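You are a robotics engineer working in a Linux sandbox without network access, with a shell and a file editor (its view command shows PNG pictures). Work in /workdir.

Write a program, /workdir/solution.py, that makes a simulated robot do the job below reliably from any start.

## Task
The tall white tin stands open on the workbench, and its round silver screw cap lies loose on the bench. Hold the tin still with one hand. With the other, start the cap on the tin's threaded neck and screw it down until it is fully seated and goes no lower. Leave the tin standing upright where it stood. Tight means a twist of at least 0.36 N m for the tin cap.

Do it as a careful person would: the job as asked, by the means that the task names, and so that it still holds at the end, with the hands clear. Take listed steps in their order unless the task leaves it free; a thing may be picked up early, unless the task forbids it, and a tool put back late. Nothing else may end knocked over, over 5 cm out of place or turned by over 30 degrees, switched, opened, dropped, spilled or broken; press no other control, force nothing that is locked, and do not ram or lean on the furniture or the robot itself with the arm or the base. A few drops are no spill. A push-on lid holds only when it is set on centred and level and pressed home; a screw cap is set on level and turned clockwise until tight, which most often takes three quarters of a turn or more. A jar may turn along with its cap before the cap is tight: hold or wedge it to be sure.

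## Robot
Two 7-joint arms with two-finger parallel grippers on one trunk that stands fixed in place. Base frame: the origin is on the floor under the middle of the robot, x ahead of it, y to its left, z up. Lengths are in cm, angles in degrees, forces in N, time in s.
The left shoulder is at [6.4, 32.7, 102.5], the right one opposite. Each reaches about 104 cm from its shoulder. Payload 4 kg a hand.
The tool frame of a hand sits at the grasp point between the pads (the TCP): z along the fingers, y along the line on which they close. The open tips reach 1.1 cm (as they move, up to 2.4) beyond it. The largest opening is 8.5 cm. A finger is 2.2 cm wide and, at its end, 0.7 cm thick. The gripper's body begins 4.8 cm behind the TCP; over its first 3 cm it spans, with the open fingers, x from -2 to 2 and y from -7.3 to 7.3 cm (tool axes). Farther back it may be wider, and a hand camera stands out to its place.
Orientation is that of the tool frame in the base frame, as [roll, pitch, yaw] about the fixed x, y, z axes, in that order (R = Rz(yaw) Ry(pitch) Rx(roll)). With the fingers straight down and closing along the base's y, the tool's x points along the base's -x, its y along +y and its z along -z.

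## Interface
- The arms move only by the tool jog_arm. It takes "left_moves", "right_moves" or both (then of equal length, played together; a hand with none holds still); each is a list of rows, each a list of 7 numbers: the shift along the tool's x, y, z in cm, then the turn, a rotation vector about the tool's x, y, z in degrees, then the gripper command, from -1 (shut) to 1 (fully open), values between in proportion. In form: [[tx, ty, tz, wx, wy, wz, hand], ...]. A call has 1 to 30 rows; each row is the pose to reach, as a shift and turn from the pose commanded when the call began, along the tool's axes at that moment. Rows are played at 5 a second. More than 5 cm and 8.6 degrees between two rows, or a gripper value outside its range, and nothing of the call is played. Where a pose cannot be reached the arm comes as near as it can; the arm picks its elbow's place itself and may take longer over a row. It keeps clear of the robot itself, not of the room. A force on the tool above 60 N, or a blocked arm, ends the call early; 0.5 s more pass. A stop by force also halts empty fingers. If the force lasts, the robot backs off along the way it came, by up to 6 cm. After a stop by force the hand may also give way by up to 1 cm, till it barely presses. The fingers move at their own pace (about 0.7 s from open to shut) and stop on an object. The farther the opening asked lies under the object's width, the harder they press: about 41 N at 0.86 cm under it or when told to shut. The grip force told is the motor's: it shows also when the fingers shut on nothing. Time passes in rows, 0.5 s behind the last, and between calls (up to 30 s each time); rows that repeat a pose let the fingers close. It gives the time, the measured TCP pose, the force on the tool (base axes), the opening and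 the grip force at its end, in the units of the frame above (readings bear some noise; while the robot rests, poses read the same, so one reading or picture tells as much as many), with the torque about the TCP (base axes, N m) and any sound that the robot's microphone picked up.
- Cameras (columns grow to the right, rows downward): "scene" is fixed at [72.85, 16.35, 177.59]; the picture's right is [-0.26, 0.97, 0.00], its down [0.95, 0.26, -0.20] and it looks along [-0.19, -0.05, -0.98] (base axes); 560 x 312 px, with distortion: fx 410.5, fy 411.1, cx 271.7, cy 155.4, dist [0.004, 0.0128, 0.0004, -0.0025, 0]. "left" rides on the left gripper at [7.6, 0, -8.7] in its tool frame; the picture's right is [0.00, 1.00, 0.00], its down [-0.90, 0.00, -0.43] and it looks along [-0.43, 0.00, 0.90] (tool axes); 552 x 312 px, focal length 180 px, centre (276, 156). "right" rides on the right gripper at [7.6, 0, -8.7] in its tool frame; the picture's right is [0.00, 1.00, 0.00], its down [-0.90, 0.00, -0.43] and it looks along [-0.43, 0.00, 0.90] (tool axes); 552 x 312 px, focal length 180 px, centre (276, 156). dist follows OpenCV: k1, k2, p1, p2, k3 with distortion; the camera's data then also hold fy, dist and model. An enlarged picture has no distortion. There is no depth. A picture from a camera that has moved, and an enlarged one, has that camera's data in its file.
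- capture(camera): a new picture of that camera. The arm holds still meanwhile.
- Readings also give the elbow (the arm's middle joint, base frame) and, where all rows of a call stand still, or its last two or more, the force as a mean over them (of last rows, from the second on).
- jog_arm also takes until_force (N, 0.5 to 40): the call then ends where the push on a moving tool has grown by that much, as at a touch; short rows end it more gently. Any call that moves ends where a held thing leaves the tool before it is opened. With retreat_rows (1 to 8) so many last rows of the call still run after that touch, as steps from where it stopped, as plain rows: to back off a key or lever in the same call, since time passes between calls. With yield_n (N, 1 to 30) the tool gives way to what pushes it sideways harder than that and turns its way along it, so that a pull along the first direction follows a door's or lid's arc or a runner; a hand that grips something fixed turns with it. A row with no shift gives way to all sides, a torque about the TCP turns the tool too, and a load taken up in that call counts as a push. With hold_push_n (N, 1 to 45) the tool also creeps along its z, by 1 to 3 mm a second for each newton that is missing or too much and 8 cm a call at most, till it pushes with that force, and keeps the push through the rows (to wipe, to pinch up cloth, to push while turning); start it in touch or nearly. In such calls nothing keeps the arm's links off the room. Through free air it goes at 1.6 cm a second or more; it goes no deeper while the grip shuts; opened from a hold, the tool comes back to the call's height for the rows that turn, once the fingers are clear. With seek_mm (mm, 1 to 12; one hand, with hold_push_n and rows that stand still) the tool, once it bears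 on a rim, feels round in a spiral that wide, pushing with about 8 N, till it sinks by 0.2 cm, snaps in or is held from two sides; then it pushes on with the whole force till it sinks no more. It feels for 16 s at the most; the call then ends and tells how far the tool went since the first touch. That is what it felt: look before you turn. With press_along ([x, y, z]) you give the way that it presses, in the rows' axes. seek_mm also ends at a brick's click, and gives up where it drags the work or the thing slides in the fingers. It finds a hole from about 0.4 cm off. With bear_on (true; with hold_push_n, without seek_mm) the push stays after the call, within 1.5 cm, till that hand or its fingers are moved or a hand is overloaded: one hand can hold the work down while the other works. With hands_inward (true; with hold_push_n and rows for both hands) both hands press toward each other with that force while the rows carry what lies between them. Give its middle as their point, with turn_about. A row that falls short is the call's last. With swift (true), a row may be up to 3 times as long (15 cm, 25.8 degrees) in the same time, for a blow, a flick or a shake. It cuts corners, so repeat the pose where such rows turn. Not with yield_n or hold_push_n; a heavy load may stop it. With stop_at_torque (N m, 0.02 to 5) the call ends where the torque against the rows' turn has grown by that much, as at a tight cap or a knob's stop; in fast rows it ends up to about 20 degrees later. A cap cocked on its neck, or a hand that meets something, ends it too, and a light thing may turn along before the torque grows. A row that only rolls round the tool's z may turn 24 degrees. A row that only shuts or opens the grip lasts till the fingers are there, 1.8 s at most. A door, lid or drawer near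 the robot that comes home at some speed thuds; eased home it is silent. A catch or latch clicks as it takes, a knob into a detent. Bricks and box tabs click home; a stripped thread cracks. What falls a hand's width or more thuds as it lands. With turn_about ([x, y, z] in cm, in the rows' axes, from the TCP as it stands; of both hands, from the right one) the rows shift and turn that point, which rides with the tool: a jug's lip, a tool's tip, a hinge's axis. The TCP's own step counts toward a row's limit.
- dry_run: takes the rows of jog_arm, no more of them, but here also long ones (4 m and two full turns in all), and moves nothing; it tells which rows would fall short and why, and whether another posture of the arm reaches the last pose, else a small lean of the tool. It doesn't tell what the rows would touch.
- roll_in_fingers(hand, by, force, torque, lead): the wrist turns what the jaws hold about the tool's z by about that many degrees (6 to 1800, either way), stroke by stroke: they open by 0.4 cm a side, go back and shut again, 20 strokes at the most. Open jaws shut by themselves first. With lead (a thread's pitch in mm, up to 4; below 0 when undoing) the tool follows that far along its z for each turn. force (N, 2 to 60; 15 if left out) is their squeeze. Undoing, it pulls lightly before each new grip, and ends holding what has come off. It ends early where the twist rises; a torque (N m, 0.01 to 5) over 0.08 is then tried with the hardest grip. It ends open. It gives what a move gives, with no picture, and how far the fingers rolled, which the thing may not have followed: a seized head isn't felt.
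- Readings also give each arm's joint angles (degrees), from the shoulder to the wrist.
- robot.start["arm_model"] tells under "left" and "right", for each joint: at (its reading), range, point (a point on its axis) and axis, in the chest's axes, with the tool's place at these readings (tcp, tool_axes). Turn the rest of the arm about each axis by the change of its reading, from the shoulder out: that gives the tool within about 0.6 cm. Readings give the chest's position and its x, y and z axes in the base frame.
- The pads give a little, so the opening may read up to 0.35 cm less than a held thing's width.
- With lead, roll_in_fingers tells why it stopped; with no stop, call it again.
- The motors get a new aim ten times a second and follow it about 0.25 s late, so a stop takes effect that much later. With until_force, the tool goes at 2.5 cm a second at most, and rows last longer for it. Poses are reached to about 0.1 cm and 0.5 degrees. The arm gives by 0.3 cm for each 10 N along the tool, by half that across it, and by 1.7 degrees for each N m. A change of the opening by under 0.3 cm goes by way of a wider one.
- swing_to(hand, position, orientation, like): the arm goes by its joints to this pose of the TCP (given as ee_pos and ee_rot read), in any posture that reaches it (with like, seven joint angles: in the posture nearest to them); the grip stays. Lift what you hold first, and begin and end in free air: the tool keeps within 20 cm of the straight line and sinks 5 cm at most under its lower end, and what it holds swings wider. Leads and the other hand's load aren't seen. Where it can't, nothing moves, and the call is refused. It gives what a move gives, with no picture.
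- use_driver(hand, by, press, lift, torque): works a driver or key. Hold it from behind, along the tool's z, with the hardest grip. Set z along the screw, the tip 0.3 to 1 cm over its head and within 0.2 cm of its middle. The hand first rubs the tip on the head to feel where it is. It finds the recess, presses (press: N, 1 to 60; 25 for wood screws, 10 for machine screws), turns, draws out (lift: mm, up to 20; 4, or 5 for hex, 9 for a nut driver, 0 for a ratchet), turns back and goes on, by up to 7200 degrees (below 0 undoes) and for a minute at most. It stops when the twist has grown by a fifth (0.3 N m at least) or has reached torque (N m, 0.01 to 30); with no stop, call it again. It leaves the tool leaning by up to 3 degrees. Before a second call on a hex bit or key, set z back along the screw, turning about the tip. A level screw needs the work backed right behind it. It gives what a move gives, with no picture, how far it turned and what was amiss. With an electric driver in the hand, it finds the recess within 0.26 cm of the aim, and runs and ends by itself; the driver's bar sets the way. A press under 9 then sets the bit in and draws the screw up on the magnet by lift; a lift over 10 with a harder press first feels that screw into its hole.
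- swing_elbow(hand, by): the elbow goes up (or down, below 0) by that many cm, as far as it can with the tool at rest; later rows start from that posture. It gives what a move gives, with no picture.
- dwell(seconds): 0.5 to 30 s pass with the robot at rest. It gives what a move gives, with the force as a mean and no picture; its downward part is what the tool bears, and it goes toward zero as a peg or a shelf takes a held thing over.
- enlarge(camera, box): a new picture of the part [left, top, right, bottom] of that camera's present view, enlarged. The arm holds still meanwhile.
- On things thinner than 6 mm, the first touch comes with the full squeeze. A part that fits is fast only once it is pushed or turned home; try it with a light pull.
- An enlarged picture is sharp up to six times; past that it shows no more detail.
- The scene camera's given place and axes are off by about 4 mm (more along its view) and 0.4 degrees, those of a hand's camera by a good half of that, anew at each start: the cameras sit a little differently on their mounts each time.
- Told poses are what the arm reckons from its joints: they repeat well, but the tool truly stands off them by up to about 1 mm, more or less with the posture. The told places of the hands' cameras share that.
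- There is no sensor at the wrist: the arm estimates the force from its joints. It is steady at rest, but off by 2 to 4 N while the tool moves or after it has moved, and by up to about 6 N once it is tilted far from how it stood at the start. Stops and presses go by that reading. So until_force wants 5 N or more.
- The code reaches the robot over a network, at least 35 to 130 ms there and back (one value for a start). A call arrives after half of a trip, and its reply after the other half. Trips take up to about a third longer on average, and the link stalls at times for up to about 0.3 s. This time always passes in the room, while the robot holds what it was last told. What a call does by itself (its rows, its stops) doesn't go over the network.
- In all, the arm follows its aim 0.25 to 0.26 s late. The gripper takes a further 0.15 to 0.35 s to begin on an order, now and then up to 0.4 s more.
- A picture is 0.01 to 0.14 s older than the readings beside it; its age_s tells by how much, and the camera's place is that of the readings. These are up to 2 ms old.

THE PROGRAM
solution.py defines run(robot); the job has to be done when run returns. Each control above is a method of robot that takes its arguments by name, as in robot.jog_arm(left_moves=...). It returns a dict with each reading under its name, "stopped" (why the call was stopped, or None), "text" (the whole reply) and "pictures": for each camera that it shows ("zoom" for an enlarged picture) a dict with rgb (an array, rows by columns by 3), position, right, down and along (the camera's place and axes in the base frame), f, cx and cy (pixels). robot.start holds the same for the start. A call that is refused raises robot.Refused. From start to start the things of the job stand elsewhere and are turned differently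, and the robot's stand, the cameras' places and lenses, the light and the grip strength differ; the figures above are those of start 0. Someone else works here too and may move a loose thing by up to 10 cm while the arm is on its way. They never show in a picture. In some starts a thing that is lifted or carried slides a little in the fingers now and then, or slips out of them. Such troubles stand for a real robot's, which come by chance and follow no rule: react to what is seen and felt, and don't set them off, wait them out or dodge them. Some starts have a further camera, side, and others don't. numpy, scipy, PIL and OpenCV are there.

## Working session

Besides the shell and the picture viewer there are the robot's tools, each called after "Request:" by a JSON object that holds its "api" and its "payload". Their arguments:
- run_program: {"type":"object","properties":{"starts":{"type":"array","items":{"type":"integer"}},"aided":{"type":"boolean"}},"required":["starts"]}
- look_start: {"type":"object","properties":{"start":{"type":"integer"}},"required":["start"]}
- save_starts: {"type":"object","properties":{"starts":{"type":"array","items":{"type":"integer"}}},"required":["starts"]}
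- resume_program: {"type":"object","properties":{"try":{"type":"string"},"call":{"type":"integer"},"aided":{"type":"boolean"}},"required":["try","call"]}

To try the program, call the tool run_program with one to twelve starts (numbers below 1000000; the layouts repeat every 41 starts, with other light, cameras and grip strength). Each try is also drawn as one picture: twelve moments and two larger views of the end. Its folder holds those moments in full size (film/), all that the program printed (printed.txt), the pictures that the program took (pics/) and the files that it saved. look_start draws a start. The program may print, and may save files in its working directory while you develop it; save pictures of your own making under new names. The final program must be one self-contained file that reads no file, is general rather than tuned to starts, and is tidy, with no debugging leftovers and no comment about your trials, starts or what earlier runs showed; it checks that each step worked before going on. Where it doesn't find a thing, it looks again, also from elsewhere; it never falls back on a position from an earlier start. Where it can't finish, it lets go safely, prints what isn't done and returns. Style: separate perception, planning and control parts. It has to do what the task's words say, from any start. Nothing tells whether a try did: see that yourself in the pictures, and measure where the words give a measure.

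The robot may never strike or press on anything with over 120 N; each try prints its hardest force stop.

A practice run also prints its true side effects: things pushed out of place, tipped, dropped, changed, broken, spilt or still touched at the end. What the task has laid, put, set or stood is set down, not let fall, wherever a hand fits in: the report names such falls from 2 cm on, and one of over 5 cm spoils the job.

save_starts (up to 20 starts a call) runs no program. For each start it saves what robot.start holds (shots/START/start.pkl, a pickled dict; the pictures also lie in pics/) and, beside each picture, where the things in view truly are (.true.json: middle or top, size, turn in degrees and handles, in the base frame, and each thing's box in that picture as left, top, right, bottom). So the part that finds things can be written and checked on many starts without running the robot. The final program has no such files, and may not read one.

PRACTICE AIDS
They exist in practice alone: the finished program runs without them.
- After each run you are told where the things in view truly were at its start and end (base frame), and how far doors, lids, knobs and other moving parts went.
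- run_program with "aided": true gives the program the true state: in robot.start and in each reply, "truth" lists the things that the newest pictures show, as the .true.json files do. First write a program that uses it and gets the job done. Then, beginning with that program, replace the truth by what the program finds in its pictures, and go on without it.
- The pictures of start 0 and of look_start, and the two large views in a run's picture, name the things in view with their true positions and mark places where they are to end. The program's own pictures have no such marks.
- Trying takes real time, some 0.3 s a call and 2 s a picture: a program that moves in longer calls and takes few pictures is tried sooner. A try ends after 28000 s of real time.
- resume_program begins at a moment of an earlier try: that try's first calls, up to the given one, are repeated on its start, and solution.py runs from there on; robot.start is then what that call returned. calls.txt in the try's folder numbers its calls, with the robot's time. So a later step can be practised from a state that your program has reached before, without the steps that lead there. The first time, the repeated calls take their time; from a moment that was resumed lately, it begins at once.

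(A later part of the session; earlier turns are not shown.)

Request:
{"api": "run_program", "payload": {"starts": [0,15], "aided": true}}

```text
start 0: the program crashed; ended at 111 s after 69 calls; force stops 0; side effects: release tin is still touched; release tin/cap is still touched; picture: runs/009_start0/film.png
truly, at the start (base frame, cm): mould release tin middle [71.1, 13.1, 86.1], turned -45.0 degrees
truly, at the end (base frame, cm): mould release tin middle [71.1, 13.1, 86.1], turned -43.0 degrees; tin cap middle [71.1, 13.2, 94.9], turned 17.0 degrees; batch card middle [100.4, 10.6, 78.0], turned -42.0 degrees; raw component middle [101.3, 42.6, 78.7], turned -44.0 degrees; raw component middle [97.7, 46.3, 78.7], turned -38.0 degrees; raw component middle [105.0, 39.0, 78.7], turned -38.0 degrees
truly, parts that move: first near bristle tuft turns from 0 (shut) to 50 (open) degrees: 0 at the start, 0 to 0 on the way, 0 at the end; second near bristle tuft turns from 0 (shut) to 50 (open) degrees: -0 at the start, -0 to -0 on the way, -0 at the end; first near bristle tips slides from 0 (shut) to 28 (open) mm: -0 at the start, -0 to -0 on the way, -0 at the end; second near bristle tips slides from 0 (shut) to 28 (open) mm: -0 at the start, -0 to -0 on the way, -0 at the end
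DBG survey [70.7  13.59 93.17] [81.75  1.8  76.97]
DBG tin [71.22 12.91 94.18] 0.87
DBG pads [-0.21  0.31]
DBG tin [71.14 12.94 94.22] 0.87
DBG pads [-0.19  0.31]
DBG tin [71.09 12.98 94.3 ] 0.76
DBG pads [-0.24  0.3 ]
DBG hold [71.11 13.   94.3 ] 8.08
DBG tin [71.13 12.99 94.25] 0.67
DBG neck Circle(centre=array([71.06400808, 12.98868693, 94.30201853]), radius=1.5164743779202494, share=0.9333333333333333) [71.06374726 12.98370393 94.48939378]
DBG neck Circle(centre=array([71.02720192, 13.04586482, 94.30201853]), radius=1.5132111559702812, share=0.8888888888888888) [71.0248691  13.0423214  94.45251548]
DBG neck Circle(centre=array([70.98232662, 13.14485656, 94.30201853]), radius=1.5127031747632667, share=0.9111111111111111) [70.9807955  13.14380806 94.44652539]
DBG neck fit [ 7.111e+01  1.311e+01 -1.200e-01  2.000e-02] [ 0.01  0.   -0.02  0.    0.01 -0.01]
DBG cap high [82.11  1.34 78.1 ]
DBG cap low [82.05  1.37 78.1 ]
DBG bench 78.06039201432965
DBG width 3.96 40.2
DBG depth -0.39548915376231264
Traceback (most recent call last):
  File "solution.py", line 866, in run
    _run(_Spy(robot))
    ~~~~^^^^^^^^^^^^^
  File "solution.py", line 840, in run
    job.set_cap()
    ~~~~~~~~~~~^^
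  File "solution.py", line 785, in set_cap
    raise Failure("on the rim")
<run_path>.Failure: on the rim

start 15: the program ran to its end; ended at 220 s after 128 calls; force stops 0; side effects: none; picture: runs/009_start15/film.png
truly, at the start (base frame, cm): mould release tin middle [44.5, -41.0, 86.1], turned -90.0 degrees; tin cap middle [44.0, -57.0, 78.7], turned -90.0 degrees; batch card middle [63.5, -63.5, 78.0], turned -87.0 degrees
truly, at the end (base frame, cm): mould release tin middle [44.6, -41.0, 86.1], turned -88.0 degrees; tin cap middle [44.6, -41.0, 93.8], turned 72.0 degrees; good bin middle [76.0, -9.0, 81.0], turned -88.0 degrees; batch card middle [63.5, -63.5, 78.0], turned -87.0 degrees; raw component middle [86.8, -36.3, 78.7], turned -83.0 degrees
truly, parts that move: first near bristle tuft turns from 0 (shut) to 50 (open) degrees: 0 at the start, 0 to 0 on the way, 0 at the end; second near bristle tuft turns from 0 (shut) to 50 (open) degrees: -0 at the start, -0 to -0 on the way, -0 at the end; first near bristle tips slides from 0 (shut) to 28 (open) mm: -0 at the start, -0 to -0 on the way, -0 at the end
DBG survey [ 44.47 -40.81  94.08] [ 43.75 -57.23  77.88]
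DBG tin [ 44.33 -41.33  94.1 ] 0.88
DBG pads [0.13 0.28]
DBG tin [ 44.34 -41.34  94.06] 0.86
DBG pads [0.11 0.28]
DBG tin [ 44.32 -41.32  94.1 ] 0.73
DBG pads [0.13 0.3 ]
DBG hold [ 44.54 -41.31  94.1 ] 8.03
DBG tin [ 44.36 -41.29  94.08] 0.66
DBG neck Circle(centre=array([ 44.64800013, -41.06354193,  94.0968708 ]), radius=1.4919483783638665, share=0.6666666666666666) [ 44.63557689 -41.0730053   94.00559544]
DBG neck Circle(centre=array([ 44.58197276, -41.11547235,  94.0968708 ]), radius=1.4969844470988016, share=0.7777777777777778) [ 44.57583276 -41.11431501  94.06282082]
DBG neck Circle(centre=array([ 44.49925691, -41.11242294,  94.0968708 ]), radius=1.496725105986194, share=0.8777777777777778) [ 44.49496672 -41.10641113  94.0599736 ]
DBG neck fit [ 44.55 -41.01   0.05  -0.1 ] [-0.  0.  0. -0. -0.  0.]
DBG cap high [ 43.86 -57.03  77.9 ]
DBG cap low [ 43.99 -57.02  77.9 ]
DBG bench 77.94135730751005
DBG width 3.97 32.6
DBG depth 0.9068385610898133
DBG stroke 0 False -51 1.02 [-0.11 -0.33] [-0.11  0.07] [-0.8, -0.6, 4.0]
DBG stroke 1 False -51 1.13 [-0.12 -0.38] [0.07 0.18] [-0.3, -0.5, 2.9]
DBG stroke 2 False -51 1.23 [0.5  0.03] [0.57 0.62] [0.7, -2.3, 3.4]
DBG stroke 3 False -50 1.29 [0.7  0.16] [0.61 0.47] [3.7, -7.2, 1.1]
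```

```bash
cd /workdir && ls && ls runs && cat src/a_head.py src/b_percept.py
```

```text
__pycache__
dev
pics
runs
shots
solution.py
src
start0
003_start0
004_start0
005_start0
006_start0
007_start0
008_start0
009_start0
009_start15
"""Screw the loose cap onto the tall tin.

One hand grips the tin's body from the side.  The other, leaning so that it
reaches far, picks up the cap, sets it on the neck and turns it about the
neck's axis, stroke by stroke, until it is seated and tight.

Lengths are in cm, angles in degrees, forces in N and torques in N m.
"""
from dataclasses import dataclass
from itertools import product

import cv2
import numpy as np
from scipy.ndimage import gaussian_filter1d, map_coordinates
from scipy.spatial.transform import Rotation

# The things of the job
TIN_RADIUS = 4.2
TIN_HEIGHT = 16.2
MOUTH_RADIUS = 1.5
NECK_PROFILE = ((1.55, 0.0), (1.55, -1.4))          # (radius, height over the rim)
BODY_PROFILE = ((3.3, -1.55), (TIN_RADIUS, -2.3), (TIN_RADIUS, -TIN_HEIGHT))
CAP_RADIUS = 2.0
CAP_HEIGHT = 1.5
START_DEPTH = 0.9        # the cap's lower edge under the rim: resting on the thread
SEATED_DEPTH = 1.2       # ... and screwed home
TIGHT = 0.36

# The gripper
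MAX_OPENING = 8.5
PAD_HALF_WIDTH = 1.1

UP = np.array([0.0, 0.0, 1.0])


class Failure(Exception):
    """A step did not work; the message says what was seen."""


def heading(azimuth):
    """The level unit vector at this azimuth."""
    return np.array([np.cos(np.radians(azimuth)), np.sin(np.radians(azimuth)), 0.0])


def azimuth_of(vector):
    return float(np.degrees(np.arctan2(vector[1], vector[0])))


def at_height(point, z):
    return np.array([point[0], point[1], z])


def level_distance(a, b):
    return float(np.hypot(a[0] - b[0], a[1] - b[1]))


def wrapped(angle):
    return (angle + 180.0) % 360.0 - 180.0


@dataclass
class Pose:
    """A tool frame: its origin and, as columns, its axes."""
    point: np.ndarray
    axes: np.ndarray

    def shifted(self, shift):
        return Pose(self.point + shift, self.axes)

    def to_base(self, local):
        return self.point + np.asarray(local) @ self.axes.T

    def to_local(self, point):
        return (np.asarray(point) - self.point) @ self.axes

    def turned(self, pivot, axis, angle):
        turn = Rotation.from_rotvec(np.asarray(axis) * angle, degrees=True).as_matrix()
        return Pose(pivot + turn @ (self.point - pivot), turn @ self.axes)

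    def step_to(self, other):
        """Shift and rotation vector, in this frame, that lead to the other."""
        turn = Rotation.from_matrix(self.axes.T @ other.axes).as_rotvec(degrees=True)
        return self.to_local(other.point), turn

    def line_to(self, other, step, turn_step):
        """Evenly spaced poses up to the other, no farther apart than given."""
        shift, turn = self.step_to(other)
        count = int(np.ceil(max(np.linalg.norm(shift) / step, np.linalg.norm(turn) / turn_step, 1)))
        return [Pose(self.to_base(shift * part),
                     self.axes @ Rotation.from_rotvec(turn * part, degrees=True).as_matrix())
                for part in np.arange(1, count + 1) / count]


# ============================================================== perception

class View:
    """A picture with its camera, to be sampled at points of the room."""

    def __init__(self, picture):
        rgb = cv2.GaussianBlur(picture["rgb"].astype(np.float32), (0, 0), 0.7) + 6.0
        self.grey = rgb.mean(axis=2)
        self.light = np.log(self.grey)
        self.warmth = np.log(rgb[..., 0] / rgb[..., 2])
        self.size = np.array(rgb.shape[1::-1])
        self.position = np.array(picture["position"], float)
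        self.axes = np.array([picture[name] for name in ("right", "down", "along")], float)
        self.focal = np.array([picture["f"], picture.get("fy", picture["f"])])
        self.centre = np.array([picture["cx"], picture["cy"]])
        self.distortion = picture.get("dist", np.zeros(5))

    def project(self, points):
        local = (np.asarray(points) - self.position) @ self.axes.T
        depth = np.maximum(local[..., 2], 1e-3)
        x, y = np.clip(local[..., 0] / depth, -3, 3), np.clip(local[..., 1] / depth, -3, 3)
        k1, k2, p1, p2, k3 = self.distortion
        r2 = x * x + y * y
        near = np.minimum(r2, 1.5)
        gain = 1 + near * (k1 + near * (k2 + near * k3))
        bent = np.stack([x * gain + 2 * p1 * x * y + p2 * (r2 + 2 * x * x),
                         y * gain + 2 * p2 * x * y + p1 * (r2 + 2 * y * y)], axis=-1)
        return bent * self.focal + self.centre

    def shows(self, points):
        pixels = self.project(points)
        return np.all((pixels >= 0) & (pixels <= self.size), axis=-1)

    def sample(self, channel, points):
        pixels = self.project(points) - 0.5
        return map_coordinates(channel, [pixels[..., 1], pixels[..., 0]], order=1, mode="nearest")

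    def pixel_size(self, point):
        return float((point - self.position) @ self.axes[2] / self.focal[0])

    def along_ray(self, point, z):
        """Where the line of sight through the point is at the height z."""
        ray = point - self.position
        return self.position + ray * (z - self.position[2]) / ray[2]

    def box_around(self, point, radius):
        """The part of the picture to enlarge for a ball, or None if it is out of view."""
        if not self.shows(point):
            return None
        half = self.size * np.clip(radius / self.pixel_size(point) / self.size[1], 1 / 12, 1 / 2)
        middle = np.clip(self.project(point), half, self.size - half)
        return [int(round(value)) for value in (*(middle - half), *(middle + half))]


def ring_means(image, step, inner, outer, sectors=1):
    """For every pixel of a plan view, the means over the sectors of a ring round it."""
    reach = int(np.ceil(outer / step))
    x, y = np.mgrid[-reach:reach + 1, -reach:reach + 1] * step
    ring = (np.hypot(x, y) >= inner) & (np.hypot(x, y) <= outer)
    sector = np.floor(np.arctan2(y, x) / (2 * np.pi) * sectors) % sectors
    kernels = [(ring & (sector == index)).astype(np.float32) for index in range(sectors)]
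    return np.array([cv2.filter2D(image, -1, kernel / kernel.sum()) for kernel in kernels])


def level_grid(centre, reach, step):
    offsets = np.arange(-reach, reach + step / 2, step)
    x, y = np.meshgrid(offsets, offsets, indexing="ij")
    return centre + np.stack([x, y, np.zeros_like(x)], axis=-1)


def peaks(score, grid, least, count=3, apart=4.0):
    """The best separate maxima of a score map as (score, point)."""
    score, found = score.copy(), []
    while len(found) < count and score.max() > least:
        index = np.unravel_index(score.argmax(), score.shape)
        found.append((float(score[index]), grid[index]))
        score[np.linalg.norm(grid - grid[index], axis=-1) < apart] = -np.inf
    return found


def tin_candidates(view, centre, reach):
    """Places that look like a dark mouth in a round pale shoulder, best first."""
    step, found = 0.3, []
    for rise in (-12.0, 0.0, 12.0):
        grid = level_grid(centre + rise * UP, reach, step)
        light, warmth = view.sample(view.light, grid), view.sample(view.warmth, grid)
        mouth = ring_means(light, step, 0.0, 1.1)[0]
        shoulder = ring_means(light, step, 2.1, 3.5, 8)
        around = ring_means(light, step, 5.0, 6.2, 8)
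        tint = ring_means(warmth, step, 2.1, 3.5, 8)
        score = np.minimum(shoulder.min(axis=0) - mouth,
                           2 * np.sort(shoulder - around, axis=0)[2]) - 2 * np.ptp(tint, axis=0)
        found += peaks(np.where(view.shows(grid), score, -np.inf), grid, 0.2)
    return [point for _, point in sorted(found, key=lambda item: -item[0])]


def cap_candidates(view, centre, reach):
    """Places that look like a colourless disc on the brown bench, best first."""
    step = 0.25
    grid = level_grid(centre, reach, step)
    warmth = view.sample(view.warmth, grid)
    disc = ring_means(warmth, step, 0.0, 1.6, 4)
    around = np.sort(ring_means(warmth, step, 2.5, 3.3, 12), axis=0)
    score = around[2] - disc.max(axis=0)
    score = np.where(view.shows(grid) & (np.ptp(disc, axis=0) < 0.2), score, -np.inf)
    return [point for _, point in peaks(score, grid, 0.1)]


@dataclass
class Circle:
    centre: np.ndarray
    radius: float
    share: float         # of the rays whose edge lies on the circle


def fit_circle(view, channel, centre, radius, spread, angles=None, wall=0.0):
    """The level circle near the given one across which the channel rises outward.

    With a wall under the circle, the outline on the camera's side is the wall's foot.
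    """
    angles = np.arange(0, 360, 4.0) if angles is None else angles
    rays = np.array([heading(angle) for angle in angles])
    pixel = view.pixel_size(centre)
    tolerance = max(0.6 * pixel, 0.02 * radius)
    random = np.random.default_rng(0)
    for spread in (spread, min(spread, 0.15 * radius + 2 * pixel)):
        radii = radius + np.linspace(-spread, spread, int(4 * spread / pixel) + 9)
        middles = centre - wall * np.outer(rays @ (view.position - centre) > radius, UP)
        profiles = view.sample(channel, middles[:, None] + rays[:, None] * radii[:, None])
        rise = gaussian_filter1d(profiles, 2.0, axis=1, order=1, mode="nearest")
        edge = rays[:, :2] * radii[rise.argmax(axis=1)][:, None]
        system = np.column_stack([2 * edge, np.ones(len(edge))])
        squares = (edge ** 2).sum(axis=1)

        def through(chosen):
            solution = np.linalg.lstsq(system[chosen], squares[chosen], rcond=None)[0]
            size = np.sqrt(max(solution[2] + solution[:2] @ solution[:2], 1e-6))
            miss = np.abs(np.linalg.norm(edge - solution[:2], axis=1) - size)
            return solution[:2], size, (miss < tolerance) & (abs(size - radius) <= spread)

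        trials = (through(random.choice(len(edge), 3, replace=False))[2] for _ in range(120))
        on_circle = max(trials, key=np.sum)
        for _ in range(2):
            if on_circle.sum() < 6:
                return Circle(centre, radius, 0.0)
            offset, size, on_circle = through(on_circle)
        centre, radius = centre + np.append(offset, 0.0), size
    return Circle(centre, float(radius), float(on_circle.mean()))


def measure_mouth(view, guess):
    """The middle of the tin's rim, its height taken from its apparent size; or None."""
    circle = fit_circle(view, view.grey, guess, MOUTH_RADIUS, 0.8)
    if circle.share < 0.6 or abs(circle.radius / MOUTH_RADIUS - 1) > 0.3:
        return None
    return view.position + (circle.centre - view.position) * MOUTH_RADIUS / circle.radius


def measure_cap(view, guess, spread=0.9, angles=None):
    """The middle of the cap's top against the bench, at the height of the guess; or None."""
    circle = fit_circle(view, view.warmth, guess, CAP_RADIUS, spread, angles, CAP_HEIGHT)
    if circle.share < 0.5 or abs(circle.radius / CAP_RADIUS - 1) > 0.15:
        return None
    return circle.centre


def tin_outline(view, mouth):
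    """Points along the tin's outline in this view, and the outward normals there."""
    points, normals = [], []
    for profile in (NECK_PROFILE, BODY_PROFILE):
        rings = np.array([mouth + radius * heading(angle) + z * UP
                          for radius, z in profile for angle in range(0, 360, 10)])
        hull = rings[cv2.convexHull(view.project(rings).astype(np.float32),
                                    returnPoints=False)[:, 0]]
        for a, b in zip(hull, np.roll(hull, -1, axis=0)):
            normal = np.cross(b - a, a - view.position)
            normal *= np.sign(normal @ (a - rings.mean(axis=0))) / np.linalg.norm(normal)
            count = max(1, round(np.linalg.norm(b - a) / 0.35))
            points += [a + (b - a) * (index + 0.5) / count for index in range(count)]
            normals += [normal] * count
    points, normals = np.array(points), np.array(normals)
    above_palm = view.project(points)[:, 1] < 0.8 * view.size[1]
    return points[above_palm], normals[above_palm]


def measure_tin(view, guess, reach):
    """The middle of the tin's rim, from its outline in a hand's side view; or None."""
    mouth, step, count = np.array(guess, float), reach / 6, 6
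    while step > 0.012:
        points, normals = tin_outline(view, mouth)
        if len(points) < 40:
            return None
        shifts = step * np.array(list(product(range(-count, count + 1), repeat=3)))
        places = points + shifts[:, None]
        across = normals * max(0.7 * step, view.pixel_size(mouth))
        grey = [view.sample(view.grey, places + k * across) for k in (1, -1, -3)]
        warmth = [view.sample(view.warmth, places + k * across) for k in (1, -1, -3)]
        white = np.median(grey[2], axis=1, keepdims=True)
        edge, inside = (np.sqrt(np.minimum(np.abs(grey[k] - grey[k + 1]) / white
                                           + np.abs(warmth[k] - warmth[k + 1]), 0.8))
                        for k in (0, 1))
        best = (edge - 0.7 * inside).mean(axis=1).argmax()
        mouth, step, count = mouth + shifts[best], step / 2, 3
    share = np.mean((edge[best] > 0.22) & (edge[best] > inside[best]))
    print("DBG tin", mouth.round(2), round(share, 2))
    return mouth if share > 0.6 else None


def sideways_error(view, tool, opening):
    """How far along the tool's y the hand's camera shows its own pads out of place."""
    offsets = np.arange(-0.9, 0.9, 0.01)
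    errors = []
    for side in (-1, 1):
        local = np.array([[[PAD_HALF_WIDTH, side * opening / 2 + offset, z]
                           for z in np.linspace(-2.0, 0.3, 16)] for offset in offsets])
        profile = view.sample(view.grey, tool.to_base(local)).mean(axis=1)
        errors.append(offsets[(side * gaussian_filter1d(profile, 4.0, order=1)).argmax()])
    print("DBG pads", np.round(errors, 2))
    return float(np.mean(errors))
```

```bash
cd /workdir && cat src/c_plan.py src/d_control.py
```

```text
# ================================================================ planning

HOLD_DROP = 6.7          # the holding hand under the rim: its camera then sees the neck
HOLD_STANDOFF = 17.0
SWING_RISE = 18.0        # over the rim, where a hand may turn about freely
PAD_CLEARANCE = 0.2      # the pads end this far above the cap's lower edge
PICK_OPENING = 6.8
REGRIP_OPENING = 5.4
LOOK_RISE = 3.0          # of the pads over the cap's or the neck's top, for a close look
CARRY_RISE = 3.0         # of the cap's lower edge over the rim
LONGEST_STROKE = 90.0
SHORTEST_STROKE = 50.0


def hand_axes(azimuth, tilt):
    """Fingers leaning from straight down toward the azimuth, closing level, camera on top."""
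    return Rotation.from_euler("xyz", [180.0, -tilt, azimuth], degrees=True).as_matrix()


def tip_reach(opening):
    """How far the finger tips reach beyond the TCP: they swing on a parallelogram."""
    return float(np.sqrt(5.71 ** 2 - (3.76 - (MAX_OPENING - opening) / 2) ** 2) - 3.2)


def pad_corner(opening):
    """The lowest corner of a leaning hand's pads, in the tool frame."""
    return np.array([-PAD_HALF_WIDTH, 0.0, tip_reach(opening)])


def cap_grasp(cap_bottom, azimuth, tilt):
    """The pose that holds a level cap whose lower edge has its middle at this point."""
    axes = hand_axes(azimuth, tilt)
    return Pose(cap_bottom + PAD_CLEARANCE * UP - axes @ pad_corner(2 * CAP_RADIUS), axes)


def tin_grasp(mouth, azimuth, standoff=0.0):
    return Pose(mouth - HOLD_DROP * UP - standoff * heading(azimuth), hand_axes(azimuth, 90.0))


def hand_balls(tool, opening):
    """Balls (x, y, z, radius) that enclose a gripper with its camera and wrist."""
    half, tip = opening / 2, tip_reach(opening)
    local = [(0, 0, -9, 4.0), (7.6, 0, -9.7, 2.3)] + [(0, 0, z, 4.8) for z in (-15, -20, -25, -31)]
    for side in (-1, 1):
        local += [(0, side * (half + 0.2), tip - 1.0, 1.2), (0, side * (half + 0.8), tip - 3.5, 1.6),
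                  (0, side * (half + 1.2), -5.0, 2.2), (5.5, side * 2.5, -16, 3.0)]
    local = np.array(local, float)
    return np.column_stack([tool.to_base(local[:, :3]), local[:, 3]])


def tin_balls(mouth):
    body = [(*(mouth - drop * UP), TIN_RADIUS) for drop in np.arange(5.5, TIN_HEIGHT, 1.5)]
    shoulder = [(*(mouth + 2.9 * heading(angle) - 2.8 * UP), 1.4) for angle in range(0, 360, 30)]
    return np.array(body + shoulder + [(*(mouth - 1.4 * UP), 1.7)])


def gap(balls, others):
    if len(others) == 0:
        return np.inf
    distance = np.linalg.norm(balls[:, None, :3] - others[None, :, :3], axis=2)
    return float((distance - balls[:, None, 3] - others[None, :, 3]).min())


class Arm:
    """Kinematics of one arm, built from the model that the robot gives."""

    def __init__(self, start, side):
        model = start["arm_model"][side]
        chest = Pose(np.array(start["chest position"]), np.array(start["chest axes"]).T)
        self.side = side
        self.rest = np.array(model["at"])
        self.points = chest.to_base(model["point"])
        self.axes = np.array(model["axis"]) @ chest.axes.T
        self.tool = Pose(chest.to_base(model["tcp"]), chest.axes @ np.array(model["tool_axes"]).T)
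        self.shoulder = at_height(self.points[0], self.points[1][2])
        margins = np.array([[6, -6]] * 3 + [[18, -6]] + [[6, -6]] * 3)
        self.lowest, self.highest = (np.array(model["range"]) + margins).T

    def forward(self, joints):
        """The tool's pose, and a point and the direction of each joint's axis."""
        turns = Rotation.from_rotvec(self.axes * (joints - self.rest)[:, None], degrees=True)
        frame, points, axes = Pose(np.zeros(3), np.eye(3)), [], []
        for point, axis, turn in zip(self.points, self.axes, turns.as_matrix()):
            points.append(frame.to_base(point))
            axes.append(frame.axes @ axis)
            frame = Pose(points[-1] - frame.axes @ turn @ point, frame.axes @ turn)
        tool = Pose(frame.to_base(self.tool.point), frame.axes @ self.tool.axes)
        return tool, np.array(points), np.array(axes)

    def solve(self, pose, joints):
        """Joint angles near the given ones that reach the pose with room to spare, or None."""
        for _ in range(40):
            tool, points, axes = self.forward(joints)
            shift, turn = tool.step_to(pose)
            error = np.concatenate([tool.axes @ shift / 30, tool.axes @ np.radians(turn)])
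            if np.linalg.norm(error) < 2e-3:
                return joints
            jacobian = np.vstack([np.cross(axes, tool.point - points).T / 30, axes.T])
            step = jacobian.T @ np.linalg.solve(jacobian @ jacobian.T + 0.003 * np.eye(6), error)
            step *= min(1.0, 0.4 / np.abs(step).max())
            joints = np.clip(joints + np.degrees(step), self.lowest, self.highest)
        return None

    def posture(self, pose):
        """A posture for the pose with the elbow high and the wrist not wound up, or None."""
        base = azimuth_of(pose.to_base([0, 0, -31.0]) - self.shoulder) * np.sign(self.axes[0][2])
        seeds = [np.array([base, 35.0, 0.0, 95.0, twist, bend, -twist / 2])
                 for twist, bend in product((0.0, 60.0, -60.0), (45.0, -45.0))]
        found = [joints for joints in (self.solve(pose, seed) for seed in seeds) if joints is not None]
        found = [joints for joints in found if abs(joints[4]) < 120 and abs(joints[6]) < 120]
        return max(found, key=lambda joints: self.forward(joints)[1][3][2], default=None)

    def balls(self, joints, opening):
        tool, points, _ = self.forward(joints)
        links = np.vstack([np.linspace(points[1], points[3], 7), np.linspace(points[3], points[5], 6)])
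        return np.vstack([hand_balls(tool, opening), np.column_stack([links, np.full(len(links), 5.0)])])

    def follow(self, joints, corners, opening, obstacles=(), room=1.0):
        """The posture after straight moves through the poses; None if out of reach or not clear."""
        for corner in corners:
            for pose in self.forward(joints)[0].line_to(corner, 3.0, 10.0):
                before, joints = joints, self.solve(pose, joints)
                if joints is None or np.abs(joints - before).max() > 40:
                    return None
                if gap(self.balls(joints, opening), obstacles) < room:
                    return None
        return joints


@dataclass
class HoldPlan:
    azimuth: float
    entry: Pose              # high behind the tin
    posture: np.ndarray      # at the entry
    balls: np.ndarray        # the arm as it holds the tin


@dataclass
class TurnPlan:
    tilt: float
    first: float             # the strokes run clockwise, from this azimuth ...
    last: float              # ... down to this one
    entry: Pose
    posture: np.ndarray

    @property
    def middle(self):
        return (self.first + self.last) / 2


def plan_holds(arm, other, mouth):
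    """Ways for the arm to grip the tin, coming in from the side away from the other arm."""
    straight = azimuth_of(mouth - arm.shoulder)
    away = np.sign(wrapped(straight - azimuth_of(mouth - other.shoulder)))
    for swing in (25, 35, 15, 45, 5, 60):
        azimuth = straight + away * swing
        low = tin_grasp(mouth, azimuth, HOLD_STANDOFF)
        entry = Pose(at_height(low.point, mouth[2] + SWING_RISE), low.axes)
        posture = arm.posture(entry)
        if posture is not None:
            holding = arm.follow(posture, [low, tin_grasp(mouth, azimuth)], MAX_OPENING)
            if holding is not None:
                yield HoldPlan(azimuth, entry, posture, arm.balls(holding, MAX_OPENING))


def plan_turn(arm, mouth, tilt, hold):
    """The longest stroke round the neck at this tilt that stays clear of the holding arm; or None."""
    straight = azimuth_of(mouth - arm.shoulder)
    away = np.sign(wrapped(straight - hold.azimuth))

    def reached(joints, azimuth):
        if abs(wrapped(azimuth - hold.azimuth)) < 35:
            return None
        corners = [cap_grasp(mouth + rise * UP, azimuth, tilt) for rise in (CARRY_RISE, -SEATED_DEPTH)]
        return arm.follow(joints, corners, REGRIP_OPENING, hold.balls, 0.5)

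    for middle in straight + away * np.array([0, 20, 40, -20, 60, 80]):
        above = cap_grasp(mouth + LOOK_RISE * UP, middle, tilt)
        entry = Pose(at_height(above.point - 14 * heading(middle), mouth[2] + SWING_RISE), above.axes)
        posture = arm.posture(entry)
        joints = None if posture is None else reached(posture, middle)
        if joints is None:
            continue
        ends, open_ends = {1: (middle, joints), -1: (middle, joints)}, [1, -1]
        while open_ends and ends[1][0] - ends[-1][0] < LONGEST_STROKE:
            way = open_ends.pop(0)
            azimuth = ends[way][0] + 10 * way
            joints = reached(ends[way][1], azimuth)
            if joints is not None:
                ends[way] = (azimuth, joints)
                open_ends.append(way)
        if ends[1][0] - ends[-1][0] >= SHORTEST_STROKE:
            return TurnPlan(tilt, ends[1][0], ends[-1][0], entry, posture)
    return None


def pick_route(cap_bottom, mouth, azimuth, tilt):
    """Poses high over the cap, just over it, and round it."""
    high = at_height(cap_bottom - 5 * heading(azimuth), mouth[2] + CARRY_RISE)
    low = cap_bottom + (CAP_HEIGHT + LOOK_RISE) * UP
    return [cap_grasp(point, azimuth, tilt) for point in (high, low, cap_bottom)]


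def plan_pick(arm, joints, cap_bottom, mouth, tilt, hold):
    """The azimuth from which the cap can be picked, clear of the tin and its holder; or None."""
    obstacles = np.vstack([tin_balls(mouth), hold.balls])
    straight = azimuth_of(cap_bottom - arm.shoulder)
    for room, swing in product((2.0, 0.7), sorted(range(-120, 121, 15), key=abs)):
        route = pick_route(cap_bottom, mouth, straight + swing, tilt)
        high = arm.follow(joints, route[:1], PICK_OPENING, obstacles, 0.5)
        if high is not None and arm.follow(high, route[1:], PICK_OPENING, obstacles, room) is not None:
            return straight + swing
    return None


def plan_cap_work(arm, mouth, cap_bottom, hold):
    """A turning plan at a tilt that also serves to pick the cap; or None."""
    near = level_distance(arm.shoulder, mouth) < 52
    for tilt in (25.0, 40.0, 50.0) if near else (40.0, 50.0, 60.0, 25.0):
        turn = plan_turn(arm, mouth, tilt, hold)
        if turn is not None:
            above = cap_grasp(mouth + CARRY_RISE * UP, turn.middle, tilt)
            joints = arm.follow(turn.posture, [above], PICK_OPENING)
            if joints is not None and plan_pick(arm, joints, cap_bottom, mouth, tilt, hold) is not None:
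                return turn
    return None


def plan_job(arms, mouth, cap_bottom):
    """Which arm holds and which turns, and how: (holder, turner, hold plan, turn plan)."""
    def nearer_to_cap(arm):
        return level_distance(arm.shoulder, cap_bottom) - level_distance(arm.shoulder, mouth)

    first, second = sorted(arms, key=nearer_to_cap)
    for turner, holder in ((first, second), (second, first)):
        for hold in plan_holds(holder, turner, mouth):
            turn = plan_cap_work(turner, mouth, cap_bottom, hold)
            if turn is not None:
                return holder.side, turner.side, hold, turn
    raise Failure("the arms cannot reach both the tin and the cap")


# ================================================================= control

class Hand:
    """Moves one hand through poses of the base frame and keeps its latest readings."""

    def __init__(self, robot, side, readings):
        self.robot, self.side, self.readings = robot, side, readings
        self.arm = Arm(robot.start, side)
        self.aim = self.pose
        self.opening = min(self.read("grip_width"), MAX_OPENING)

    def read(self, name):
        return self.readings[f"{self.side}_{name}"]

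    @property
    def pose(self):
        axes = Rotation.from_euler("xyz", self.read("ee_rot"), degrees=True).as_matrix()
        return Pose(np.array(self.read("ee_pos")), axes)

    @property
    def joints(self):
        return np.array(self.read("joint angles"))

    def call(self, control, **arguments):
        try:
            reply = getattr(self.robot, control)(**arguments)
        except self.robot.Refused as refusal:
            raise Failure(f"{control} was refused: {refusal}") from refusal
        self.readings.update(reply)
        return reply

    def rest(self, seconds=0.5):
        """Come to rest; with no load on it, the tool then stands where it is aimed."""
        self.call("dwell", seconds=seconds)
        self.aim = self.pose

    def play(self, poses, **stops):
        """Run through the poses.  Returns the pose at which a stop ended that, else None."""
        grip = 2 * self.opening / MAX_OPENING - 1
        for first in range(0, len(poses), 30):
            part = poses[first:first + 30]
            rows = [[*map(float, np.concatenate(self.aim.step_to(pose))), grip] for pose in part]
            if self.call("jog_arm", **{f"{self.side}_moves": rows}, **stops)["stopped"]:
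                stopped_at = self.pose
                self.rest()
                return stopped_at
            self.aim = part[-1]
        return None

    def feel(self, target, step=0.15, force=6.0):
        """Go slowly toward the target.  Returns the pose at which it met something, else None."""
        return self.play(self.aim.line_to(target, step, 2.0) + [target] * 2, until_force=force)

    def go(self, *corners, step=2.5, turn_step=5.0):
        """Move through free air in straight lines, and make sure of arriving."""
        poses = []
        for corner in corners:
            poses += (poses[-1] if poses else self.aim).line_to(corner, step, turn_step)
        for _ in range(3):
            if self.play(poses + poses[-1:] * 3) is not None:
                raise Failure(f"the {self.side} hand was stopped on its way")
            shift, turn = self.pose.step_to(corners[-1])
            if np.linalg.norm(shift) < 0.08 and np.linalg.norm(turn) < 0.6:
                return
            self.rest()
            poses = self.aim.line_to(corners[-1], step, turn_step)
        if np.linalg.norm(shift) > 0.4 or np.linalg.norm(turn) > 2.0:
            raise Failure(f"the {self.side} hand fell short by {np.linalg.norm(shift):.1f} cm")

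    def swing(self, target, posture):
        """Rise to the target's height, then go there by the joints."""
        if self.aim.point[2] < target.point[2] - 2:
            for pull in (0.0, 8.0, 16.0):
                inward = pull * heading(azimuth_of(self.arm.shoulder - self.aim.point))
                raised = Pose(at_height(self.aim.point + inward, target.point[2]), self.aim.axes)
                if self.arm.follow(self.joints, [raised], self.opening) is not None:
                    self.go(raised)
                    break
        # Written out, since Euler angles of a level tool are not unique.
        orientation = [180.0, -float(np.degrees(np.arcsin(np.clip(target.axes[2, 0], -1, 1)))),
                       azimuth_of(np.cross(UP, target.axes[:, 1]))]
        self.call("swing_to", hand=self.side, position=target.point.tolist(),
                  orientation=orientation, like=posture.tolist())
        self.rest()
        if np.linalg.norm(self.aim.point - target.point) > 1.0:
            raise Failure(f"the {self.side} hand did not reach its place")

    def grip(self, opening):
        """Set the fingers; 0 squeezes.  Returns the opening that they reach."""
        self.opening = opening
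        self.play([self.aim] * 4)
        return self.read("grip_width")


def look(robot, camera):
    return View(robot.capture(camera=camera)["pictures"][camera])


def look_closer(robot, camera, view, point, radius):
    """An enlarged picture of a ball that the camera's present view shows, or None."""
    box = view.box_around(point, radius)
    return None if box is None else View(robot.enlarge(camera=camera, box=box)["pictures"]["zoom"])
```

```bash
cd /workdir && cat src/e_job.py dev/shim.py dev/build.sh dev/util.py dev/mont.py
```

```text
# ================================================================= the job

class Job:
    def __init__(self, robot):
        self.robot = robot
        readings = dict(robot.start)
        self.hands = {side: Hand(robot, side, readings) for side in ("left", "right")}
        self.workplace = np.array(robot.start["chest position"]) + [55.0, 0.0, -8.0]

    def survey(self):
        view = look(self.robot, "scene")
        for guess in tin_candidates(view, self.workplace, 70)[:4]:
            zoom = look_closer(self.robot, "scene", view, guess, 6)
            mouth = zoom and measure_mouth(zoom, guess)
            if mouth is not None:
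                break
        else:
            raise Failure("no tin")
        for guess in cap_candidates(view, mouth - (TIN_HEIGHT - CAP_HEIGHT) * UP, 45):
            zoom = look_closer(self.robot, "scene", view, guess, 5)
            cap = zoom and measure_cap(zoom, guess)
            if cap is not None:
                break
        else:
            raise Failure("no cap")
        self.mouth, self.cap = mouth, cap - CAP_HEIGHT * UP
        print("DBG survey", self.mouth.round(2), self.cap.round(2))

    def plan(self):
        holder, turner, self.hold, self.turn = plan_job([hand.arm for hand in self.hands.values()], self.mouth, self.cap)
        self.holder, self.turner = self.hands[holder], self.hands[turner]

    def hold_tin(self):
        hand, azimuth = self.holder, self.hold.azimuth
        hand.swing(self.hold.entry, self.hold.posture)
        mouth = self.mouth
        hand.go(tin_grasp(mouth + 3 * UP, azimuth, HOLD_STANDOFF))
        for standoff, reach in ((9.0, 4.5), (3.5, 1.2), (None, 0.8)):
            view = look(self.robot, hand.side)
            mouth = measure_tin(view, mouth, reach)
            if mouth is None:
                raise Failure("tin not seen")
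            error = sideways_error(view, hand.pose, hand.read("grip_width")) * hand.pose.axes[:, 1]
            if standoff is not None:
                hand.go(tin_grasp(mouth - error, azimuth, standoff), step=1.5)
        mouth = mouth - error
        hand.go(tin_grasp(mouth, azimuth, 3.5), step=0.2)
        if hand.feel(tin_grasp(mouth, azimuth), 0.2, 10.0) is not None:
            raise Failure("bumped")
        width = hand.grip(0.0)
        print("DBG hold", mouth.round(2), width)
        if abs(width - 2 * TIN_RADIUS) > 0.6:
            raise Failure("tin not held")
        self.side_view = look(self.robot, hand.side)
        self.rim = measure_tin(self.side_view, mouth + error, 0.8)
        self.cap[2] = mouth[2] - TIN_HEIGHT
        self.mouth = mouth

    def locate_neck(self):
        hand, turn = self.turner, self.turn
        hand.swing(turn.entry, turn.posture)
        system, seen = [], []
        for azimuth in (turn.first, turn.middle, turn.last):
            hand.go(cap_grasp(self.mouth + LOOK_RISE * UP, azimuth, turn.tilt))
            view = look(self.robot, hand.side)
            zoom = look_closer(self.robot, hand.side, view, self.mouth, 3)
            circle = fit_circle(zoom, zoom.grey, self.mouth, MOUTH_RADIUS, 0.8)
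            print("DBG neck", circle, measure_mouth(zoom, self.mouth))
            seen += list(circle.centre[:2])
            system.append(np.column_stack([np.eye(2), heading(azimuth)[:2], heading(azimuth + 90)[:2]]))
        solution = np.linalg.lstsq(np.vstack(system), seen, rcond=None)[0]
        print("DBG neck fit", solution.round(2), (np.vstack(system) @ solution - seen).round(2))
        self.neck = np.append(solution[:2], self.mouth[2])
        self.bias = solution[2:]
        hand.go(cap_grasp(self.mouth + LOOK_RISE * UP, turn.middle, turn.tilt))

    def unbias(self, point, azimuth):
        return point - self.bias[0] * heading(azimuth) - self.bias[1] * heading(azimuth + 90)

    def pick_cap(self):
        hand, tilt = self.turner, self.turn.tilt
        azimuth = plan_pick(hand.arm, hand.joints, self.cap, self.mouth, tilt, self.hold)
        hand.opening = PICK_OPENING
        hand.go(pick_route(self.cap, self.mouth, azimuth, tilt)[0])
        view = look(self.robot, hand.side)
        guess = cap_candidates(view, self.cap + CAP_HEIGHT * UP, 16)[0]
        cap = self.unbias(measure_cap(view, guess), azimuth) - CAP_HEIGHT * UP
        print("DBG cap high", cap.round(2))
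        hand.go(*pick_route(cap, self.mouth, azimuth, tilt)[:2])
        view = look(self.robot, hand.side)
        zoom = look_closer(self.robot, hand.side, view, cap + CAP_HEIGHT * UP, 3.5)
        cap = self.unbias(measure_cap(zoom, cap + CAP_HEIGHT * UP), azimuth) - CAP_HEIGHT * UP
        print("DBG cap low", cap.round(2))
        grasp = cap_grasp(cap, azimuth, tilt)
        hand.go(grasp.shifted(0.7 * UP), step=1.0)
        touch = hand.feel(grasp.shifted(-1.8 * UP))
        cap[2] = touch.to_base(pad_corner(PICK_OPENING))[2]
        print("DBG bench", cap[2])
        grasp = cap_grasp(cap, azimuth, tilt)
        hand.go(grasp, step=0.3)
        width = hand.grip(0.0)
        print("DBG width", width, hand.read("grip_force"))
        self.neck[2] = cap[2] + TIN_HEIGHT
        view = look(self.robot, hand.side)
        self.box = view.box_around(cap + CAP_HEIGHT * UP, 3.0)
        self.robot.enlarge(camera=hand.side, box=self.box)
        hand.go(pick_route(cap, self.mouth, azimuth, tilt)[1], step=1.0)
        hand.go(pick_route(cap, self.mouth, azimuth, tilt)[0], step=1.5)
        self.robot.enlarge(camera=hand.side, box=self.box)

    def set_cap(self):
        hand, turn = self.turner, self.turn
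        side_on = self.hold.azimuth + 90 * np.sign(wrapped(turn.middle - self.hold.azimuth))
        side_on = np.clip(turn.middle + wrapped(side_on - turn.middle), turn.last, turn.first)
        hand.go(cap_grasp(self.neck + CARRY_RISE * UP, side_on, turn.tilt), step=1.5, turn_step=4)
        hand.go(cap_grasp(self.neck + 0.8 * UP, side_on, turn.tilt), step=1.0)
        self.robot.enlarge(camera=hand.side, box=self.box)
        look_closer(self.robot, self.holder.side, self.side_view, self.rim, 2.6)
        hand.go(cap_grasp(self.neck + 0.5 * UP, turn.first, turn.tilt), step=1.0, turn_step=4)
        touch = hand.feel(cap_grasp(self.neck - 1.5 * UP, turn.first, turn.tilt))
        depth = cap_grasp(self.neck, turn.first, turn.tilt).point[2] - touch.point[2]
        print("DBG depth", depth)
        look_closer(self.robot, self.holder.side, self.side_view, self.rim, 2.6)
        if depth < 0.7:
            raise Failure("on the rim")
        self.depth = depth

    def twist(self, count):
        values = []
        for _ in range(count):
            self.turner.call("dwell", seconds=0.5)
            values.append([self.turner.read("moment")[2], -self.holder.read("moment")[2]])
        return np.mean(values, axis=0)

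    def screw(self):
        hand, turn = self.turner, self.turn
        tight = 0
        for stroke in range(9):
            def pose(azimuth, press):
                return cap_grasp(self.neck - (self.depth + press) * UP, azimuth, turn.tilt)
            sweep = turn.first - turn.last
            poses = [pose(turn.first - sweep * k / 24, 0.1 + 0.1 * k / 24) for k in range(1, 25)]
            stop = hand.play(poses + poses[-1:] * 2, stop_at_torque=0.8)
            loaded = self.twist(3)
            azimuth = azimuth_of(hand.pose.axes[:, 0])
            depth = cap_grasp(self.neck, azimuth, turn.tilt).point[2] - hand.pose.point[2]
            force = hand.read("wrist_force")
            hand.grip(REGRIP_OPENING)
            free = self.twist(3)
            print("DBG stroke", stroke, stop is not None, round(azimuth), round(depth, 2), loaded.round(2), (loaded - free).round(2), force)
            self.depth = min(depth, self.depth + 0.15)
            hand.rest()
            hand.go(*[pose(a, 0.0) for a in np.linspace(azimuth, turn.first, 5)], turn_step=7)
            look_closer(self.robot, self.holder.side, self.side_view, self.rim, 2.6)
            if stop is not None or (loaded - free).mean() > 0.4:
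                tight += 1
                if tight == 2:
                    break
            hand.grip(0.0)

    def let_go(self):
        hand = self.turner
        hand.go(hand.aim.shifted(3 * UP), cap_grasp(self.neck + CARRY_RISE * UP, self.turn.middle, self.turn.tilt), self.turn.entry)
        look_closer(self.robot, self.holder.side, self.side_view, self.rim, 2.6)
        hand = self.holder
        hand.grip(MAX_OPENING)
        hand.rest()
        hand.go(hand.aim.shifted(-3.5 * hand.aim.axes[:, 2]), step=0.25)
        hand.go(hand.aim.shifted(-10 * hand.aim.axes[:, 2]))
        look(self.robot, hand.side)


def run(robot):
    job = Job(robot)
    job.survey()
    job.plan()
    job.hold_tin()
    job.locate_neck()
    job.pick_cap()
    job.set_cap()
    job.screw()
    job.let_go()


class _Spy:
    def __init__(s, r):
        s._r = r; s.start = r.start; s.Refused = r.Refused; s.log = open('spy.txt', 'w'); s.n = 0
    def __getattr__(s, name):
        f = getattr(s._r, name)
        def g(**k):
            r = f(**k); s.n += 1
            tr = [(t['name'][:5], t['centre'], t['yaw'], t['tilt']) for t in r.get('truth', []) if t['name'] in ('tin cap', 'mould release tin')]
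            side = k.get('hand') or ('left' if 'left_moves' in k else 'right')
            std = ('left_', 'right_', 'chest', 'clock')
            extra = [l for l in r['text'].split('\n') if not l.startswith(std) and 'joints allow' not in l]
            print(s.n, name, {a: b for a, b in k.items() if 'moves' not in a and a not in ('like', 'position', 'orientation')}, side if name in ('jog_arm', 'swing_to') else '', r.get('clock', ''),
                  *[r.get(side + '_' + x, '') for x in ('ee_pos', 'ee_rot', 'grip_width', 'joint angles', 'wrist_force')], tr, extra, file=s.log, flush=True)
            return r
        return g


_run = run


def run(robot):
    _run(_Spy(robot))
#!/bin/bash
cd /workdir
cat src/a_head.py src/b_percept.py src/c_plan.py src/d_control.py src/e_job.py > solution.py
[ "$1" = spy ] && cat dev/shim.py >> solution.py
python3 -m py_compile solution.py && wc -l solution.py
import json,cv2,numpy as np
def load(p):
    d=json.load(open(p.replace('.png','.json'))); d['rgb']=cv2.imread(p)[:,:,::-1].copy(); return d
import sys,cv2,numpy as np
# usage: mont.py out cols scale files...
out,cols,sc=sys.argv[1],int(sys.argv[2]),float(sys.argv[3])
ims=[]
for f in sys.argv[4:]:
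    im=cv2.imread(f); im=cv2.resize(im,(int(552*sc),int(312*sc)),interpolation=cv2.INTER_CUBIC)
    cv2.putText(im,'/'.join(f.split('/')[-3:]).replace('/pics','').replace('.png',''),(3,12),0,0.4,(0,255,255),1); ims.append(im)
while len(ims)%cols: ims.append(np.zeros_like(ims[0]))
cv2.imwrite(out,np.vstack([np.hstack(ims[j:j+cols]) for j in range(0,len(ims),cols)]))
```

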